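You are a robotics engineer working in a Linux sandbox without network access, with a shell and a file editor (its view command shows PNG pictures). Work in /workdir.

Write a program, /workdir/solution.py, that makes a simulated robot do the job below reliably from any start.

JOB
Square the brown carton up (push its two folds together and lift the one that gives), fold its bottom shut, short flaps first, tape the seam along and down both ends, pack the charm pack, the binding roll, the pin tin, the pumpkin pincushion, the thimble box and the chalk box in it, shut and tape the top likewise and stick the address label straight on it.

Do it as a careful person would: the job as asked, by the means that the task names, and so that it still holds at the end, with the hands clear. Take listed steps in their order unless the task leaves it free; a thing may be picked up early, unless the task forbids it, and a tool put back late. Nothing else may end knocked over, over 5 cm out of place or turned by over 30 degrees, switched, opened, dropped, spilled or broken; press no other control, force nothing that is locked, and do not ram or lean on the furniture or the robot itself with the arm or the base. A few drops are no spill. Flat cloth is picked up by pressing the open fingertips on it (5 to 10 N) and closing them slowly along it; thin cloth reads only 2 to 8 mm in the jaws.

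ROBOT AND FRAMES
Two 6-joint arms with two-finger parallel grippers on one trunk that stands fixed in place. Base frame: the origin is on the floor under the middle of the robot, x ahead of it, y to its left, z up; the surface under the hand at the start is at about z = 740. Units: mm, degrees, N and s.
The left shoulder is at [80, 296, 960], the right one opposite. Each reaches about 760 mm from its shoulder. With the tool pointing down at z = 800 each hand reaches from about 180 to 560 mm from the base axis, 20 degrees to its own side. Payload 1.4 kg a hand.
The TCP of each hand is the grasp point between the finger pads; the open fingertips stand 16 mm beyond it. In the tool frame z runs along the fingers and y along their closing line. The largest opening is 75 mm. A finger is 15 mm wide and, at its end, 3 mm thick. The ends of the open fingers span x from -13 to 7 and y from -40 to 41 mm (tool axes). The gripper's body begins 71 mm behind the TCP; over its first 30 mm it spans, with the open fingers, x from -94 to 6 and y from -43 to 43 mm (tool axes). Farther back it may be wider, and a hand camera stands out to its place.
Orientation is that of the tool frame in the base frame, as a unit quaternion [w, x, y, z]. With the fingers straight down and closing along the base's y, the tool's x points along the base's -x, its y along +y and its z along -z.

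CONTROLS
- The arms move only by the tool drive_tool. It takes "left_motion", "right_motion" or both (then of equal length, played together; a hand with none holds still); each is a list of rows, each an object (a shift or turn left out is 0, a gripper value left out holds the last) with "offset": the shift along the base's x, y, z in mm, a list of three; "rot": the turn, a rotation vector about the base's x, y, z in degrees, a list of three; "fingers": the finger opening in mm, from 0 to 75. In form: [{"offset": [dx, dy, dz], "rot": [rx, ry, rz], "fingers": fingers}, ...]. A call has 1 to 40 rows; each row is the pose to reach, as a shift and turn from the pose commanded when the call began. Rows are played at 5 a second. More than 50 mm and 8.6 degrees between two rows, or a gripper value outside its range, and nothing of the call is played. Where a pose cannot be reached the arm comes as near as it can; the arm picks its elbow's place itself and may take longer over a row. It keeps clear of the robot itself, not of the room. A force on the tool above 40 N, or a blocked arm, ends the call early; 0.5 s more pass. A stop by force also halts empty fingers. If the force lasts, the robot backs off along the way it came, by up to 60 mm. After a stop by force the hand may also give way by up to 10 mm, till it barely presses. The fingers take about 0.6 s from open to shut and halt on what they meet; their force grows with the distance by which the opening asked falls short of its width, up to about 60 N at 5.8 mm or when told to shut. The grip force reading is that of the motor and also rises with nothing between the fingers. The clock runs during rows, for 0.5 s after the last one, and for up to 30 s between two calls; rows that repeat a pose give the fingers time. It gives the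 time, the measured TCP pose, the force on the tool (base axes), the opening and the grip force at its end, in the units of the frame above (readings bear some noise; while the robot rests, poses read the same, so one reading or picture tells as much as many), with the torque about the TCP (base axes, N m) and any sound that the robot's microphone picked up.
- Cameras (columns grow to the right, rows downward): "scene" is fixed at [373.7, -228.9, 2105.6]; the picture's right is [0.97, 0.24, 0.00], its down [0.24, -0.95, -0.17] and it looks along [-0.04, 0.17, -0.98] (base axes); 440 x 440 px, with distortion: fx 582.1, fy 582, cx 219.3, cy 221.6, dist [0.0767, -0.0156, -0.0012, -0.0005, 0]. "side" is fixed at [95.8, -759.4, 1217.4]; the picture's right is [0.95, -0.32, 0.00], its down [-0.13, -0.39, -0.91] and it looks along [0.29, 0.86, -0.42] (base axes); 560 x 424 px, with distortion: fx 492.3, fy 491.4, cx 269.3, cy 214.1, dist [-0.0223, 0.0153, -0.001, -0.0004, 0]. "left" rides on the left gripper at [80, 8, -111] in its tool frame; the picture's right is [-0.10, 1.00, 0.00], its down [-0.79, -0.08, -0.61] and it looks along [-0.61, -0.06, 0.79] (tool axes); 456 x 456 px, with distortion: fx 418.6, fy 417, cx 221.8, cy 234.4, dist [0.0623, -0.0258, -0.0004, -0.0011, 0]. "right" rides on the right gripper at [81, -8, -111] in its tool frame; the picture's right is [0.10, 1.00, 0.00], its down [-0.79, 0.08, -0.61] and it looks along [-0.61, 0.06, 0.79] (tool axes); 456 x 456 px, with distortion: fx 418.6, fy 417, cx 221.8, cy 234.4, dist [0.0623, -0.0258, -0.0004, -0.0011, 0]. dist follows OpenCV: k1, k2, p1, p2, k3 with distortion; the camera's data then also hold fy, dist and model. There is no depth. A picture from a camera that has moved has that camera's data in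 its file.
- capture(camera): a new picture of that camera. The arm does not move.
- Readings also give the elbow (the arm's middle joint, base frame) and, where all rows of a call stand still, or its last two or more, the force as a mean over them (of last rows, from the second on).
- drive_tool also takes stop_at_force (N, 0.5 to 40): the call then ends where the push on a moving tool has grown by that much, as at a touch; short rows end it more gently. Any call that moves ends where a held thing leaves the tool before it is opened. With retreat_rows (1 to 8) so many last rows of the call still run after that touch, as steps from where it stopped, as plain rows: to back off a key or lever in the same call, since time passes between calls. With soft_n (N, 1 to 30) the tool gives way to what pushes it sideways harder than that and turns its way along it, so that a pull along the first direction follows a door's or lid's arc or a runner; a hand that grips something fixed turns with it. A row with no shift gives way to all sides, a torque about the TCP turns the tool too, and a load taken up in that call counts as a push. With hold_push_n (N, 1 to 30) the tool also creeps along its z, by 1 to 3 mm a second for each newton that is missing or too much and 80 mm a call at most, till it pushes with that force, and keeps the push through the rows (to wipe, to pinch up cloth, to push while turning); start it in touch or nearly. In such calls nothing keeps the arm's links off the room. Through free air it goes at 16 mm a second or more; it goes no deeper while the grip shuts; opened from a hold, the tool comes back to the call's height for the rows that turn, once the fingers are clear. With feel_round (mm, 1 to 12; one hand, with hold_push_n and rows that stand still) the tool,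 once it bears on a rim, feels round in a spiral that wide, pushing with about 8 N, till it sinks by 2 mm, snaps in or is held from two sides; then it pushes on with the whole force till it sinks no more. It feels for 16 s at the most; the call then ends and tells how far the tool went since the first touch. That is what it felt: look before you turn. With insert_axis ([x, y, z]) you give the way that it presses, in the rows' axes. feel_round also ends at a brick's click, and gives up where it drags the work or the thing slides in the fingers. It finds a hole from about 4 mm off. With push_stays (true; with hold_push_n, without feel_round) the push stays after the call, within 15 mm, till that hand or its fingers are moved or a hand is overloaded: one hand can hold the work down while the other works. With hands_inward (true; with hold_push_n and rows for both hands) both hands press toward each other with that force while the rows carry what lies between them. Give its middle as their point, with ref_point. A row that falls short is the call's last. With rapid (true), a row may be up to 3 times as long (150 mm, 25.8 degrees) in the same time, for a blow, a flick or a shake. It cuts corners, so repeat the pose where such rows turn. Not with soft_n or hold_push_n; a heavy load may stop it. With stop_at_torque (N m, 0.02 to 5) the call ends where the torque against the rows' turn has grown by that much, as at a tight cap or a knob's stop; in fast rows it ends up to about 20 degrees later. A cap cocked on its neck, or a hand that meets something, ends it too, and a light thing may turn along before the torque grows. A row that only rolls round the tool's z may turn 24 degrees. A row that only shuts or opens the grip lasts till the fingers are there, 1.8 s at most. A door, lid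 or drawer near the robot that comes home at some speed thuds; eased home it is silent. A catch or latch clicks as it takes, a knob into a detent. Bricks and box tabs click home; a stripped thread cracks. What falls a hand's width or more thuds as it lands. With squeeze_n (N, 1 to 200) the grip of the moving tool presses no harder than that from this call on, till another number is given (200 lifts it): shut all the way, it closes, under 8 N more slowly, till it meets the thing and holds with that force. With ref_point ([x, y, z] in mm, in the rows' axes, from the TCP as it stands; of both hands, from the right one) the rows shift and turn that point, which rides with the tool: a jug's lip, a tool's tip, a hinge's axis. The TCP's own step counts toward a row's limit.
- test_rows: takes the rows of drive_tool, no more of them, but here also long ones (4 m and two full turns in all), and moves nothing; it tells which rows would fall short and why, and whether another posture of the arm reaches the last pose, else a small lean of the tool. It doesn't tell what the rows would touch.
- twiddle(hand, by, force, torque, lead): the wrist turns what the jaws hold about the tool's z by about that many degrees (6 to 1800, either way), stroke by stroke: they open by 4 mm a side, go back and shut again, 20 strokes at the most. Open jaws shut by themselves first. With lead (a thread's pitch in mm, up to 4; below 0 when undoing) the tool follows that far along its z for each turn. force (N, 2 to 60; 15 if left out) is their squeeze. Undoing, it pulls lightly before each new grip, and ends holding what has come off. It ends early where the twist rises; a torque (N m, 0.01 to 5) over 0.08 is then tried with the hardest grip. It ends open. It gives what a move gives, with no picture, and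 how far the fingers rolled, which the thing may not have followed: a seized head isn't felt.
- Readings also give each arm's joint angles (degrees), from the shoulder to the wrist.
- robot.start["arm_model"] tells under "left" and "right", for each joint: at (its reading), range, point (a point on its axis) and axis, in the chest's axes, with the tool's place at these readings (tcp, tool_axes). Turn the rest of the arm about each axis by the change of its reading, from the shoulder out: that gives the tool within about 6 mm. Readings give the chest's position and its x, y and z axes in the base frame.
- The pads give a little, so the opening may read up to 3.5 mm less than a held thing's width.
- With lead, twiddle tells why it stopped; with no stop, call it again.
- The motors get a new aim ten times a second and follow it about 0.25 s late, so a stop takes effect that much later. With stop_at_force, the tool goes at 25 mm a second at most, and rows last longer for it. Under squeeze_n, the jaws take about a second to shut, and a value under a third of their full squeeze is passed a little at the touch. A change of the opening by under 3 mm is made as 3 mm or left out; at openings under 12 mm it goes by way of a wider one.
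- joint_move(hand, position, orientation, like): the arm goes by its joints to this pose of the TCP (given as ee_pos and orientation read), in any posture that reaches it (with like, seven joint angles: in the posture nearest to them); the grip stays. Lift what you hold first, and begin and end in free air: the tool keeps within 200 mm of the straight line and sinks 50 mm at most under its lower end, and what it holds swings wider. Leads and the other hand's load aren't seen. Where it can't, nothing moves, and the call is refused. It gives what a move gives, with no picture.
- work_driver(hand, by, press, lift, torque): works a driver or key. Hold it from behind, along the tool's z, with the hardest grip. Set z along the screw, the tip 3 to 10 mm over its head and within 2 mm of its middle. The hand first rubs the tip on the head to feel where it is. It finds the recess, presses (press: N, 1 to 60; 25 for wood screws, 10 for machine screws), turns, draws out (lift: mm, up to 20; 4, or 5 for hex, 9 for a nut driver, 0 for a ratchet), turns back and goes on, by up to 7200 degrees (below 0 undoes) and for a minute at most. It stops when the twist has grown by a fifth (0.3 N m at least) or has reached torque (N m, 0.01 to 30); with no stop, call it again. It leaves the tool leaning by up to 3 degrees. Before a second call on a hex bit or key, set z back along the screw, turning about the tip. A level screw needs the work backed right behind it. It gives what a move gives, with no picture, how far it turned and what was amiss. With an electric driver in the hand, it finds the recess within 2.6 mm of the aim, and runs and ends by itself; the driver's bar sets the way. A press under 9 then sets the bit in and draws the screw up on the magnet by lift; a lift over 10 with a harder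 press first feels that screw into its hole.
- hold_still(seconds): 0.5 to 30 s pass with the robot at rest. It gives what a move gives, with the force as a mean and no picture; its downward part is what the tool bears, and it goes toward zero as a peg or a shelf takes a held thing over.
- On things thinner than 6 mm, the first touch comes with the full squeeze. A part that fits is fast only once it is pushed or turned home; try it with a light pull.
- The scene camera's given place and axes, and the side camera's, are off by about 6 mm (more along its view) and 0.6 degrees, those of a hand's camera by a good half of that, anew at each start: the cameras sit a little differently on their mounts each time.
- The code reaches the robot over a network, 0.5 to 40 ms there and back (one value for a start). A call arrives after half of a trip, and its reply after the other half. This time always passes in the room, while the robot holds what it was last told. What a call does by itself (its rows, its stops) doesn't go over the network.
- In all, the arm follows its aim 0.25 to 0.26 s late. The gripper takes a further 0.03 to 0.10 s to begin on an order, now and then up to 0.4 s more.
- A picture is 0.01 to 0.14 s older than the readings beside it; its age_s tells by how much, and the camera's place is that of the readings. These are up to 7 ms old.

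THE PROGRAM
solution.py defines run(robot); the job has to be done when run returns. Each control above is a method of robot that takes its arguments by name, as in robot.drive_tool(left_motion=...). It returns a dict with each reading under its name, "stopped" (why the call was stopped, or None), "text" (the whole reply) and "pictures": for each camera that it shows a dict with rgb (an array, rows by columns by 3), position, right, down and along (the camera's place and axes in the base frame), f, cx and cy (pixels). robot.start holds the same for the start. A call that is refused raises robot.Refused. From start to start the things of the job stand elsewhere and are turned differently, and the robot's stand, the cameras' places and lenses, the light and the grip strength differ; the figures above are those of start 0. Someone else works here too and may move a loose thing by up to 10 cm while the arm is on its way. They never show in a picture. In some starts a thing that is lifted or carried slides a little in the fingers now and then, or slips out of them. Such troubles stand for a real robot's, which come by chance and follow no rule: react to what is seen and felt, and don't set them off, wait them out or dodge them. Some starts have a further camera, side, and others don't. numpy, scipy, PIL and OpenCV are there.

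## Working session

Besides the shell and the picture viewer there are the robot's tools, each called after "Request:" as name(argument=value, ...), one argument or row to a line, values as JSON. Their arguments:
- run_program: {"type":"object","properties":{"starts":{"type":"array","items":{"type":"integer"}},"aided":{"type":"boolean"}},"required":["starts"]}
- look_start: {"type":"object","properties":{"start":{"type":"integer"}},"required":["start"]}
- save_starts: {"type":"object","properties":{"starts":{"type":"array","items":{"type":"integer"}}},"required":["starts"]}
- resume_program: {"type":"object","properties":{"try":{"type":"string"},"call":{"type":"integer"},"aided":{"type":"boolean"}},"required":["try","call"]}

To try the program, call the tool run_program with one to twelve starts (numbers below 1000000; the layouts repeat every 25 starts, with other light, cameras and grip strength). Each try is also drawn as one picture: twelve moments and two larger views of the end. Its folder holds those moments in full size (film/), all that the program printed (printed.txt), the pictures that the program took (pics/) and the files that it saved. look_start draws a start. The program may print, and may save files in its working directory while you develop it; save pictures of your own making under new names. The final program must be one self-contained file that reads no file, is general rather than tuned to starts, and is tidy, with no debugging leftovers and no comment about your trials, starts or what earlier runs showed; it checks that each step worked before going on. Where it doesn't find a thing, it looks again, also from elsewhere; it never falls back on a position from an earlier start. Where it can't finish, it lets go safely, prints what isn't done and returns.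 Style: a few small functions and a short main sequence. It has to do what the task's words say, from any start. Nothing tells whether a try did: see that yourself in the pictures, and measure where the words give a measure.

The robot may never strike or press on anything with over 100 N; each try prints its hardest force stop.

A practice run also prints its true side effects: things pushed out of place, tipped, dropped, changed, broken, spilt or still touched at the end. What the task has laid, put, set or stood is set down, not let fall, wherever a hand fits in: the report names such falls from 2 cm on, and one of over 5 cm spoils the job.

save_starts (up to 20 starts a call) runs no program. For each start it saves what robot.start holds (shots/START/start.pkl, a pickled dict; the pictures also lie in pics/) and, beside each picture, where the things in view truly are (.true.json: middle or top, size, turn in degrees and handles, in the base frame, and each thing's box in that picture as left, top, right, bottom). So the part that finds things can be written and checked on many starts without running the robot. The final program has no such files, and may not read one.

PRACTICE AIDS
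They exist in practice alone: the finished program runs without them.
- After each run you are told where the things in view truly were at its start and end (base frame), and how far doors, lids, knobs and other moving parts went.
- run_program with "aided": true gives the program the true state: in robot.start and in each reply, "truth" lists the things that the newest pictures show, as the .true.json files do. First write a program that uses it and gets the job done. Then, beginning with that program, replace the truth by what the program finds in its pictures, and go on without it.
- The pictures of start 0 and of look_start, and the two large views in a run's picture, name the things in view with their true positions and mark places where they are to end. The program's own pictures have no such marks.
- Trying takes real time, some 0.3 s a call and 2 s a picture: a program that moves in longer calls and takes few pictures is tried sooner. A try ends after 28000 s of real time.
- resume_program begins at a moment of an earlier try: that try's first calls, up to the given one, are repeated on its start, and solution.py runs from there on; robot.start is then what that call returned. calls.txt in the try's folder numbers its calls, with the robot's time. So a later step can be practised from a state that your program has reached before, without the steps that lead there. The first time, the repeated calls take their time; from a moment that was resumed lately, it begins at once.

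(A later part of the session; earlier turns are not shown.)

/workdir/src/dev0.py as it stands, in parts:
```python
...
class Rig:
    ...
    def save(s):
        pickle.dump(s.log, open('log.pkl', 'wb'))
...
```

```bash
cd /workdir && cmp solution.py final_e.py && echo same && wc solution.py && python3 scan.py; tail -30 /tmp/dry_all.txt; python3 ends.py 119
```

```text
same
  2222  14352 105962 solution.py
unused def run
undefined set()
2222 lines; longest 140 ; >140: 0
[(39, 'stand_up'), (36, 'lay_down'), (29, 'plan_squaring'), (29, 'lay_flat'), (28, 'draw_out'), (28, 'calibrate'), (26, 'fold_short_flap'), (25, 'raise_fold'), (24, 'turn_gun'), (24, 'play')]
low: 0: stow charm 18 0 0 -2 0 1 | 1: stow charm 18 0 0 -2 0 1 | 2: stow charm 18 0 0 -2 0 1 | 3: stow charm 18 0 0 -2 0 1 | 4: stow charm 18 0 0 -2 0 1 | 5: stow charm 18 0 0 -2 0 1 | 6: stow charm 18 0 0 -2 0 1 | 7: stow charm 18 0 0 -2 0 1 | 8: stow charm 18 0 0 -2 0 1 | 9: stow charm 18 0 0 -2 0 1 | 10: stow charm 18 0 0 -2 0 1 | 11: stow charm 18 0 0 -2 0 1 | 12: stow charm 18 0 0 -2 0 1 | 13: stow charm 18 0 0 -2 0 1 | 14: stow charm 18 0 0 -2 0 1 | 15: TIGHT let_go:3 rJ 0 | 16: stow charm 18 0 0 -2 0 1 | 17: stow charm 18 0 0 -2 0 1 | 18: stow charm 18 0 0 -2 0 1 | 19: stow charm 18 0 0 -2 0 1 | 20: stow charm 18 0 0 -2 0 1 | 21: stow charm 18 0 0 -2 0 1 | 22: stow charm 18 0 0 -2 0 1 | 23: stow charm 18 0 0 -2 0 1 | 24: stow charm 18 0 0 -2 0 1 | 30: stow charm 18 0 0 -2 0 1 | 31: stow charm 18 0 0 -2 0 1 | 32: stow charm 18 0 0 -2 0 1 | 33: stow charm 18 0 0 -2 0 1 | 34: stow charm 18 0 0 -2 0 1 | 35: TIGHT raise_fold:20 rJ -13 | 36: stow charm 18 0 0 -2 0 1 | 37: stow charm 18 0 0 -2 0 1 | 38: stow charm 18 0 0 -2 0 1 | 39: stow charm 18 0 0 -2 0 1 | 40: stow charm 18 0 0 -2 0 1 | 41: stow charm 18 0 0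 -2 0 1 | 42: stow charm 18 0 0 -2 0 1 | 43: stow charm 18 0 0 -2 0 1 | 44: stow charm 18 0 0 -2 0 1 | 45: stow charm 18 0 0 -2 0 1 | 46: stow charm 18 0 0 -2 0 1 | 47: stow charm 18 0 0 -2 0 1 | 48: stow charm 18 0 0 -2 0 1 | 49: stow charm 18 0 0 -2 0 1 | 50: stow charm 18 0 0 -2 0 1 | 51: stow charm 18 0 0 -2 0 1 | 52: stow charm 18 0 0 -2 0 1 | 53: stow charm 18 0 0 -2 0 1 | 54: draw out chalk right [126 -129 0 ] 44 40 -21 | 55: stow charm 18 0 0 -2 0 1 | 56: stow charm 18 0 0 -2 0 1 | 57: stow charm 18 0 0 -2 0 1 | 58: stow charm 18 0 0 -2 0 1 | 59: stow charm 18 0 0 -2 0 1 | 
max s/calls/pics/cpu [1666  692  135  281]
```

```bash
cd /workdir && ls; cat sheet.py; cat ends.py; ls -d */ | head -30
```

```text
__pycache__
ba0.py
ba1.py
ca1.py
ca2.py
ca3.py
cam.py
crop
dry.py
dry_all.txt
dry_extra.py
ed.py
ends.py
exp
feas.py
final_a.py
final_b.py
final_c.py
final_d.py
final_e.py
folds.py
grid.py
it0.py
lay.py
lay2.py
lg
m1.py
mk
mock.py
mont.py
off.py
p1.py
p2.py
p3.py
p4.py
pics
pl1.py
pl2.py
pl3.py
pl4.py
pl5.py
pl6.py
pl7.py
px
runs
scan.py
sheet.py
shots
show
sm
solution.py
src
src_old
st
start0
syn.py
tone.py
tr.py
tryat.py
v
# sheet.py RUN_START first last [out] : contact sheet of the pictures with these numbers
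import sys,glob,os
from PIL import Image, ImageDraw
d='runs/'+sys.argv[1].replace('_','_start')+'/pics/'; a,b=int(sys.argv[2]),int(sys.argv[3]); s,c=300,6
n=sorted((os.path.basename(f)[:-4] for f in glob.glob(d+'*.png')),key=lambda f:int(f.split('_')[0])); n=[f for f in n if a<=int(f.split('_')[0])<=b][:24]
im=Image.new('RGB',(s*c,s*((len(n)+c-1)//c)))
for k,f in enumerate(n):
    p=Image.open(d+f+'.png').resize((s,s)).point(lambda v:255*(v/255)**.7); ImageDraw.Draw(p).text((3,3),f,fill=(255,255,0)); im.paste(p,(s*(k%c),s*(k//c)))
im.save(sys.argv[4] if len(sys.argv)>4 else 'v/a.png')
# ends.py RUN [first last] : for each try the last scene picture and the last hand pictures of the shut carton
import sys,glob,json,cv2,numpy as np,os
R=sorted(glob.glob(f'runs/{sys.argv[1]}_*/')); rows=[]
if len(sys.argv)>2: R=R[int(sys.argv[2]):int(sys.argv[3])]
P=np.array([440,-180,815.])
def crop(j,half=135,S=300):
    c=json.load(open(j)); im=cv2.imread(j[:-4]+'png'); p=P-c['position']; z=p@c['along']
    u,v=int(c['cx']+c['f']*(p@c['right'])/z),int(c['cy']+c['f']*(p@c['down'])/z); h=int(half*c['f']/z)
    if z<250 or not(100<u<356 and 80<v<340) and 'scene' not in j: return None
    a=cv2.resize(cv2.copyMakeBorder(im,h,h,h,h,0)[v:v+2*h,u:u+2*h],(S,S),interpolation=cv2.INTER_CUBIC)
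    return np.uint8(255*(a/255)**.7)
for r in R:
    J=lambda n:sorted(glob.glob(r+f'pics/*_{n}.json'),key=lambda f:-int(os.path.basename(f).split('_')[0]))
    t=[crop(J('scene')[0],160)]+[next(a for a in map(lambda j:crop(j,150),J(n)) if a is not None) for n in ('left','right')]
    cv2.putText(t[0],r.split('start')[1][:-1],(5,22),0,.8,(255,255,255),2); rows.append(np.hstack(t))
if len(rows)%2: rows.append(rows[0]*0)
cv2.imwrite('v/a.png',np.vstack([np.hstack(rows[i:i+2]) for i in range(0,len(rows),2)]))
__pycache__/
exp/
pics/
runs/
shots/
src/
src_old/
start0/
v/
```

View /workdir/v/a.png

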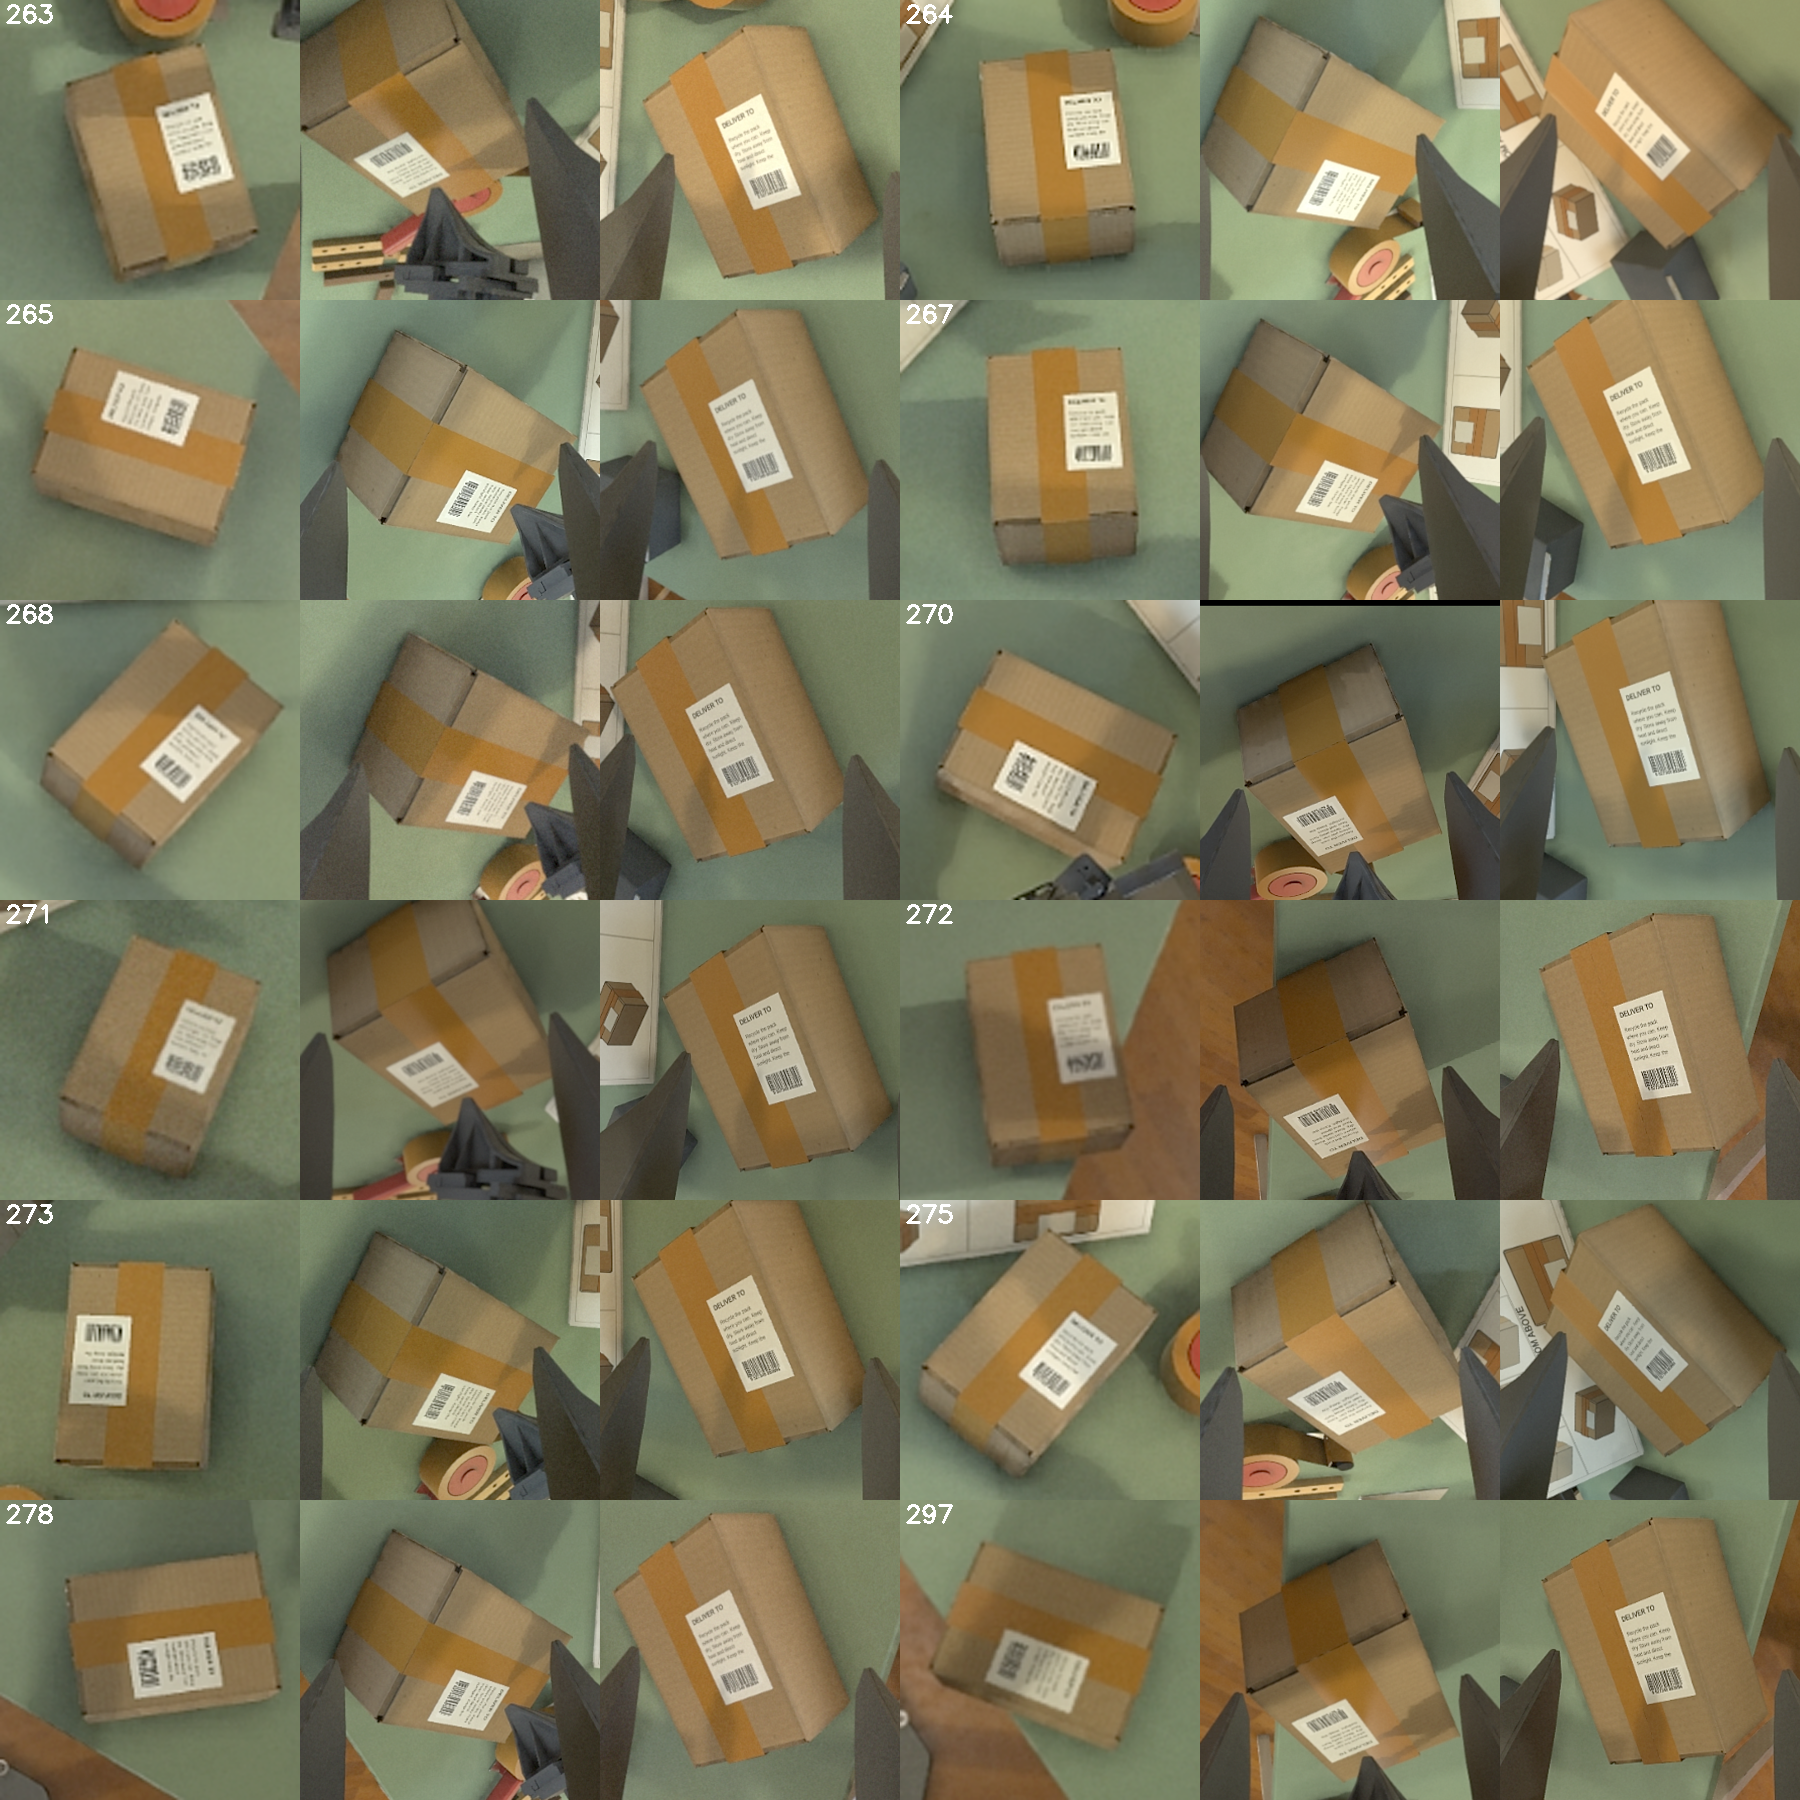

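```bash
cd /workdir && for s in 272 297 264; do echo == $s; ls runs/119_start$s; cat runs/119_start$s/printed.txt | head -40; ls runs/119_start$s/pics | grep png | sed 's/.png//' | sort -n | tr '\n' ' '; done
```

```text
== 272
calls.txt
film
film.png
pics
printed.txt
solution.py
The job is done.
000_left 000_right 000_scene 000_side 002_scene 005_left 007_right 011_left 013_right 017_left 019_right 023_left 025_right 029_left 031_right 035_left 037_right 041_left 043_right 046_left 049_right 055_left 072_right 088_left 091_right 092_scene 103_scene 105_right 119_scene 121_right 137_left 140_right 141_scene 147_scene 149_left 151_right 165_right 166_scene 181_left 186_right 187_scene 190_scene 192_right 213_left 217_right 218_scene 241_left 245_right 246_scene 272_left 276_right 277_scene 301_left 305_right 306_scene 322_left 326_right 327_scene 330_scene 332_right 340_left 341_scene 408_left 412_right 413_scene 424_left 427_right 428_scene 439_left 442_right 443_scene 446_scene 448_right 457_left 458_scene 467_scene 469_left 472_left 473_scene 486_scene 488_right 497_left 498_scene 507_scene 509_left 522_scene 524_right 533_left 534_scene 543_scene 545_left 548_left 549_scene 562_scene 564_right 573_left 574_scene 582_scene 584_right 593_left 594_scene 604_scene 606_left 619_scene 621_right 630_left 631_scene 661_left 664_right 665_scene 688_left 692_right 693_scene 716_left 719_right 720_scene 734_left 737_right 738_scene 742_scene 744_right 752_left 753_scene 811_left 814_right 815_scene 818_left 821_right 822_scene 825_left 826_scene 836_right 837_scene 873_left 876_right 877_scene 880_right 881_scene 884_right 885_scene 889_scene 891_right 904_right 905_scene == 297
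calls.txt
film
film.png
pics
printed.txt
solution.py
Trouble: there is no room to lay the binding roll flat
Trouble: there is no room to grasp the thimble box
The job is done.
000_left 000_right 000_scene 000_side 002_scene 005_left 008_right 011_left 013_right 017_left 019_right 023_left 025_right 029_left 031_right 035_left 037_right 041_left 043_right 047_left 049_right 055_left 069_right 083_left 086_right 087_scene 098_scene 100_right 116_scene 118_right 135_left 138_right 139_scene 145_scene 147_left 149_right 163_right 164_scene 179_left 184_right 185_scene 188_scene 190_right 211_left 215_right 216_scene 239_left 243_right 244_scene 263_left 268_right 269_scene 292_left 296_right 297_scene 313_left 317_right 318_scene 321_scene 323_right 331_left 332_scene 403_left 406_right 407_scene 419_left 422_right 423_scene 434_left 437_right 438_scene 441_scene 443_right 452_left 453_scene 462_scene 464_left 477_scene 479_right 490_left 491_scene 494_left 497_right 498_scene 501_left 504_right 505_scene 517_left 520_right 521_scene 524_left 528_right 529_scene 533_left 536_right 537_scene 540_scene 542_left 555_scene 557_right 566_left 567_scene 576_scene 578_left 591_scene 593_right 602_left 603_scene 612_scene 614_left 627_scene 629_right 638_left 639_scene 647_scene 649_right 657_left 660_right 661_scene 665_scene 667_left 681_scene 683_right 692_left 693_scene 703_scene 705_left 718_scene 720_right 729_left 730_scene 758_left 761_right 762_scene 790_left 794_right 795_scene 818_left 821_right 822_scene 836_left 839_right 840_scene 844_scene 846_right 854_left 855_scene 919_left 922_right 923_scene 926_left 929_right 930_scene 933_left 934_scene 944_right 945_scene 981_left 984_right 985_scene 988_right 989_scene 992_right 993_scene 997_scene 999_right 1012_right 1013_scene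 == 264
calls.txt
film
film.png
pics
printed.txt
solution.py
Trouble: a move ended early: stopped in row 6 (right hand): the held thing left the tool; the commanded pose is now the measured one
The job is done.
000_left 000_right 000_scene 000_side 002_scene 005_left 008_right 011_left 013_right 017_left 019_right 023_left 025_right 029_left 031_right 035_left 037_right 041_left 043_right 047_left 049_right 054_left 072_right 091_left 094_right 095_scene 100_scene 102_right 117_left 121_right 122_scene 129_scene 131_left 133_right 142_left 145_right 146_scene 152_scene 154_left 156_right 170_right 171_scene 186_left 191_right 192_scene 195_scene 197_right 218_left 223_right 224_scene 247_left 251_right 252_scene 272_left 276_right 277_scene 300_left 304_right 305_scene 321_left 325_right 326_scene 329_scene 331_right 339_left 340_scene 407_left 410_right 411_scene 422_left 425_right 426_scene 437_left 442_right 443_scene 445_scene 447_right 456_left 457_scene 465_scene 467_right 471_left 472_scene 482_left 483_scene 491_scene 493_right 502_left 503_scene 512_scene 514_left 527_scene 529_right 538_left 539_scene 549_scene 551_left 564_scene 566_right 575_left 576_scene 586_scene 588_left 601_scene 603_right 612_left 613_scene 642_left 645_right 646_scene 670_left 674_right 675_scene 696_left 699_right 700_scene 714_left 717_right 718_scene 722_scene 724_right 732_left 733_scene 799_left 802_right 803_scene 806_left 809_right 810_scene 813_left 814_scene 824_right 825_scene 861_left 864_right 865_scene 869_right 870_scene 873_right 874_scene 877_scene 879_right 894_left 897_right 898_scene 901_right 902_scene 906_scene 908_right 921_right 922_scene 
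```

```bash
cd /workdir && cat > pk.py <<'E'
import sys
from PIL import Image, ImageDraw
rows=[('272',['000_scene','488_right','524_right','564_right','621_right','630_left','631_scene']),
      ('297',['000_scene','557_right','593_right','683_right','720_right','729_left','730_scene']),
      ('264',['000_scene','493_right','529_right','566_right','603_right','612_left','613_scene'])]
for s,n in rows:
    im=Image.new('RGB',(456*4,456*2))
    for k,f in enumerate(n):
        p=Image.open(f'runs/119_start{s}/pics/{f}.png').resize((456,456)).point(lambda v:255*(v/255)**.7); ImageDraw.Draw(p).text((3,3),s+' '+f,fill=(255,255,0)); im.paste(p,(456*(k%4),456*(k//4)))
    import glob,os
    last=sorted(glob.glob(f'runs/119_start{s}/pics/*_scene.png'),key=lambda f:int(os.path.basename(f).split('_')[0]))[-1]
    im.paste(Image.open(last).resize((456,456)).point(lambda v:255*(v/255)**.7),(456*3,456))
    im.save(f'v/pk{s}.png')
E
python3 pk.py
```

```text
(no output)
```

View /workdir/v/pk272.png

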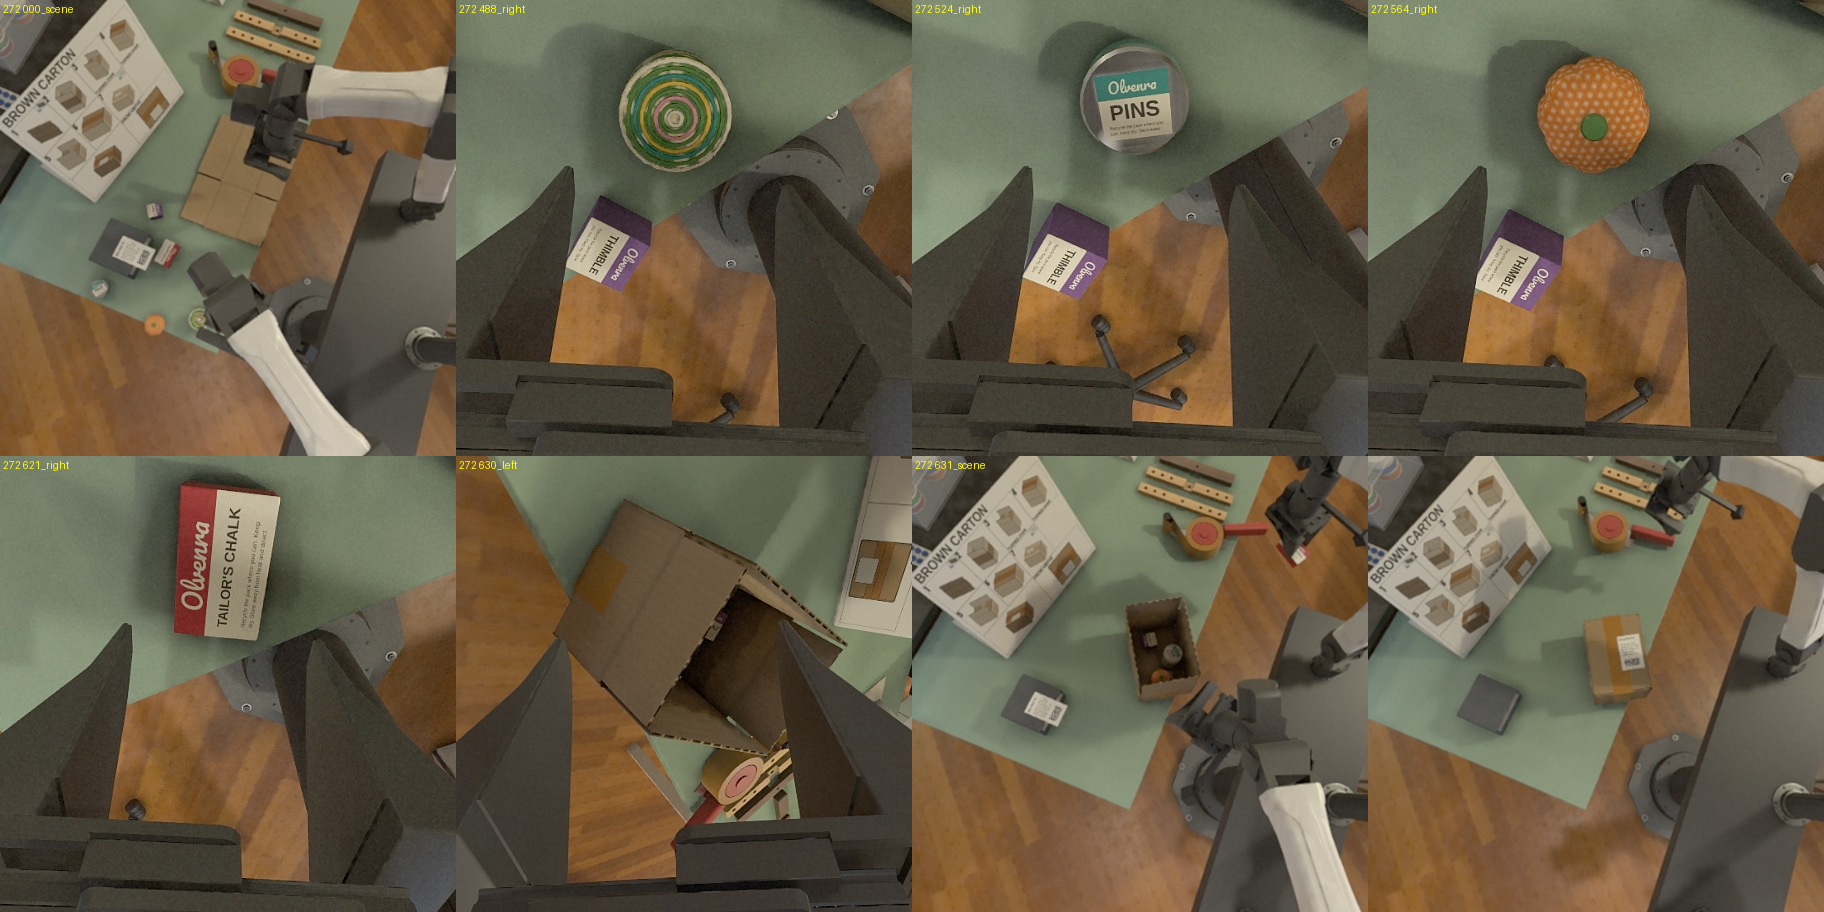

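View /workdir/v/pk297.png

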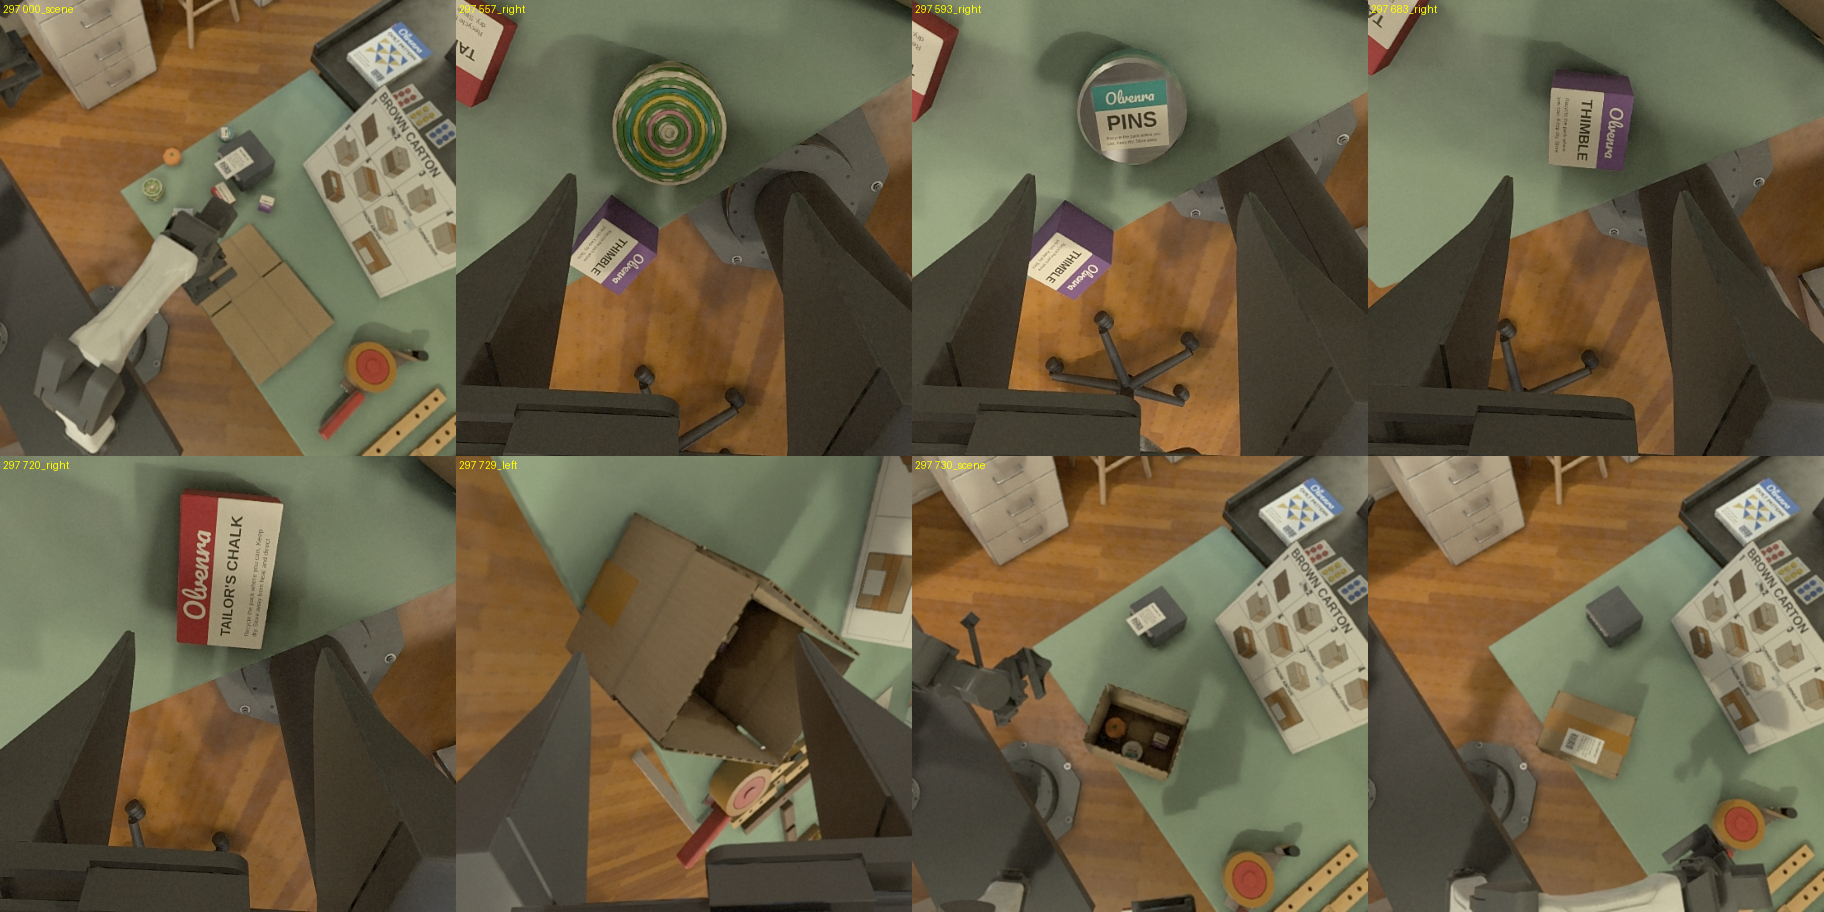

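View /workdir/v/pk264.png

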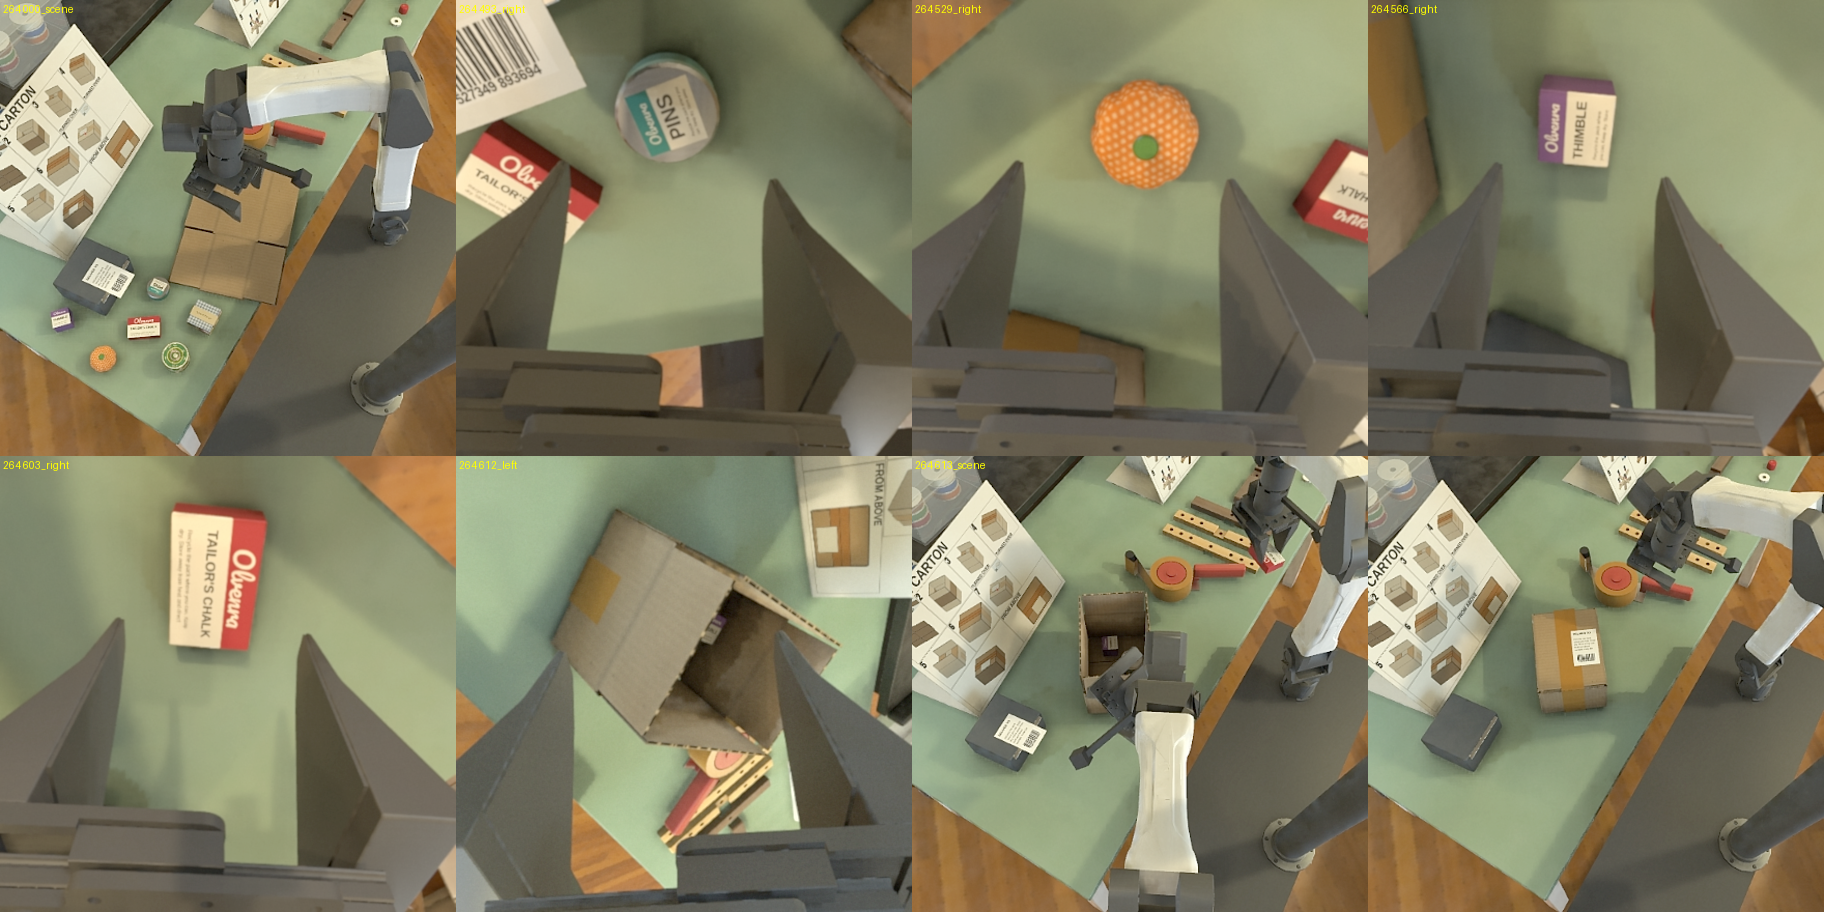

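```bash
cd /workdir && for s in runs/119_start*/; do cmp -s $s/solution.py solution.py && echo -n "same " || echo -n "DIFF "; done; echo; grep -nE "^(import|from) " solution.py; echo ---; grep -nEi "open\(|imwrite|imread|pickle|truth|\.save\(|np\.load|debug|TODO|trial|earlier run|layout|start [0-9]" solution.py; echo ---; grep -n "print(" solution.py; echo ---; sed -n 1,14p solution.py; echo ...; tail -62 solution.py; grep -c . runs/119_start*/printed.txt; grep -h "Trouble" runs/119_start*/printed.txt
```

```text
same same same same same same same same same same same same 
6:import contextlib
7:import dataclasses
8:import functools
9:import itertools
10:import math
11:import re
13:import cv2
14:import numpy as np
15:from scipy.spatial.distance import cdist
16:from scipy.spatial.transform import Rotation
---
---
2184:            print("Trouble:", trouble)
2222:    print("Not done: " + "; ".join(g.flaws + to_do) if g.flaws or to_do else "The job is done.")
---
"""Squares up a flat carton, shuts and tapes its bottom, packs six goods, shuts and tapes its top and labels it.

The arms and cameras are first calibrated against each other. Every step then looks at the work, picks
hand poses that keep clear of everything, acts, and checks the outcome. Units: mm, degrees, N and s.
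"""
import contextlib
import dataclasses
import functools
import itertools
import math
import re

import cv2
import numpy as np
...
    park(g, hand)


def recover(g):
    """Frees both hands after some trouble, and looks where things are now."""
        g.move(left=g.left.pose, right=g.right.pose)
    for hand in ("left", "right", "left"):
            if g.arms[hand].goal.gap(PARK[hand])[0] > 20 or g.arms[hand].carried:
                free_hand(g, hand)
        if g.carton:
            track(g, g.carton, *g.doubts, trust=0)


def attempt(g, step, *details):
    """Tries a step a few times; tells whether it has worked."""
    for _ in range(TRIES):
        try:
            step(g, *details)
            return True
        except Exception as trouble:
            print("Trouble:", trouble)
            recover(g)
            if isinstance(trouble, Spoilt):
                break
    return False


def return_gun(g):
    """Puts the tape gun back where it was found, as nearly as the carton lets it."""
    def rate(place):
        return min(8, apart(bulk("gun", place), g.things["carton"])) - np.dot(place.gap(home), (1 / 4, 1 / 3))

    home = g.homes.get("gun")
    if home and np.any(locate(g, "gun").gap(home) > vec(30, 15)):
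        offsets = itertools.product(range(-26, 27, 13), range(-26, 27, 13), (0, -12, 12))
        shift(g, "gun", [max((home * upright((x, y, 0), turn) for x, y, turn in offsets), key=rate)])
        check(np.all(locate(g, "gun").gap(home) < vec(45, 22)), "the gun is not back in its place")


SHUTTING = [(fold_short_flap, LEFT), (fold_short_flap, RIGHT), (fold_long_flap, FAR), (fold_long_flap, NEAR)]
JOB = {"find the things": [(get_ready,)],
       "square the carton up": [(open_flat,), (square_up,)],
       "fold the bottom shut": [(turn_gun,), (stand_up,), *SHUTTING],
       "tape the bottom": [(tape,)],
       "turn the carton over": [(lay_down,), (stand_up,)],
       **{f"pack the {name}": [(pack, name)] for name in STOWAGE},
       "fold the top shut": SHUTTING,
       "tape the top": [(tape,)],
       "stick the label on": [(stick_label,)]}


def run(robot):
    g, to_do = Rig(robot), list(JOB)
    while to_do and all(attempt(g, *step) for step in JOB[to_do[0]]):
        to_do.pop(0)
    for words, step in (("put the tape gun back", return_gun), ("take the hands out of the way", park)):
        if not attempt(g, step):
            to_do.append(words)
    print("Not done: " + "; ".join(g.flaws + to_do) if g.flaws or to_do else "The job is done.")
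runs/119_start263/printed.txt:2
runs/119_start264/printed.txt:2
runs/119_start265/printed.txt:1
runs/119_start267/printed.txt:2
runs/119_start268/printed.txt:1
runs/119_start270/printed.txt:1
runs/119_start271/printed.txt:2
runs/119_start272/printed.txt:1
runs/119_start273/printed.txt:1
runs/119_start275/printed.txt:2
runs/119_start278/printed.txt:2
runs/119_start297/printed.txt:3
Trouble: a move ended early: stopped in row 7 (left hand): the held thing left the tool; the commanded pose is now the measured one
Trouble: a move ended early: stopped in row 6 (right hand): the held thing left the tool; the commanded pose is now the measured one
Trouble: a move ended early: stopped in row 8 (right hand): the held thing left the tool; the commanded pose is now the measured one
Trouble: a move ended early: stopped in row 8 (right hand): the held thing left the tool; the commanded pose is now the measured one
Trouble: a move ended early: stopped in row 7 (right hand): the held thing left the tool; the commanded pose is now the measured one
Trouble: a move ended early: stopped in row 8 (right hand): the held thing left the tool; the commanded pose is now the measured one
Trouble: there is no room to lay the binding roll flat
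Trouble: there is no room to grasp the thimble box
```

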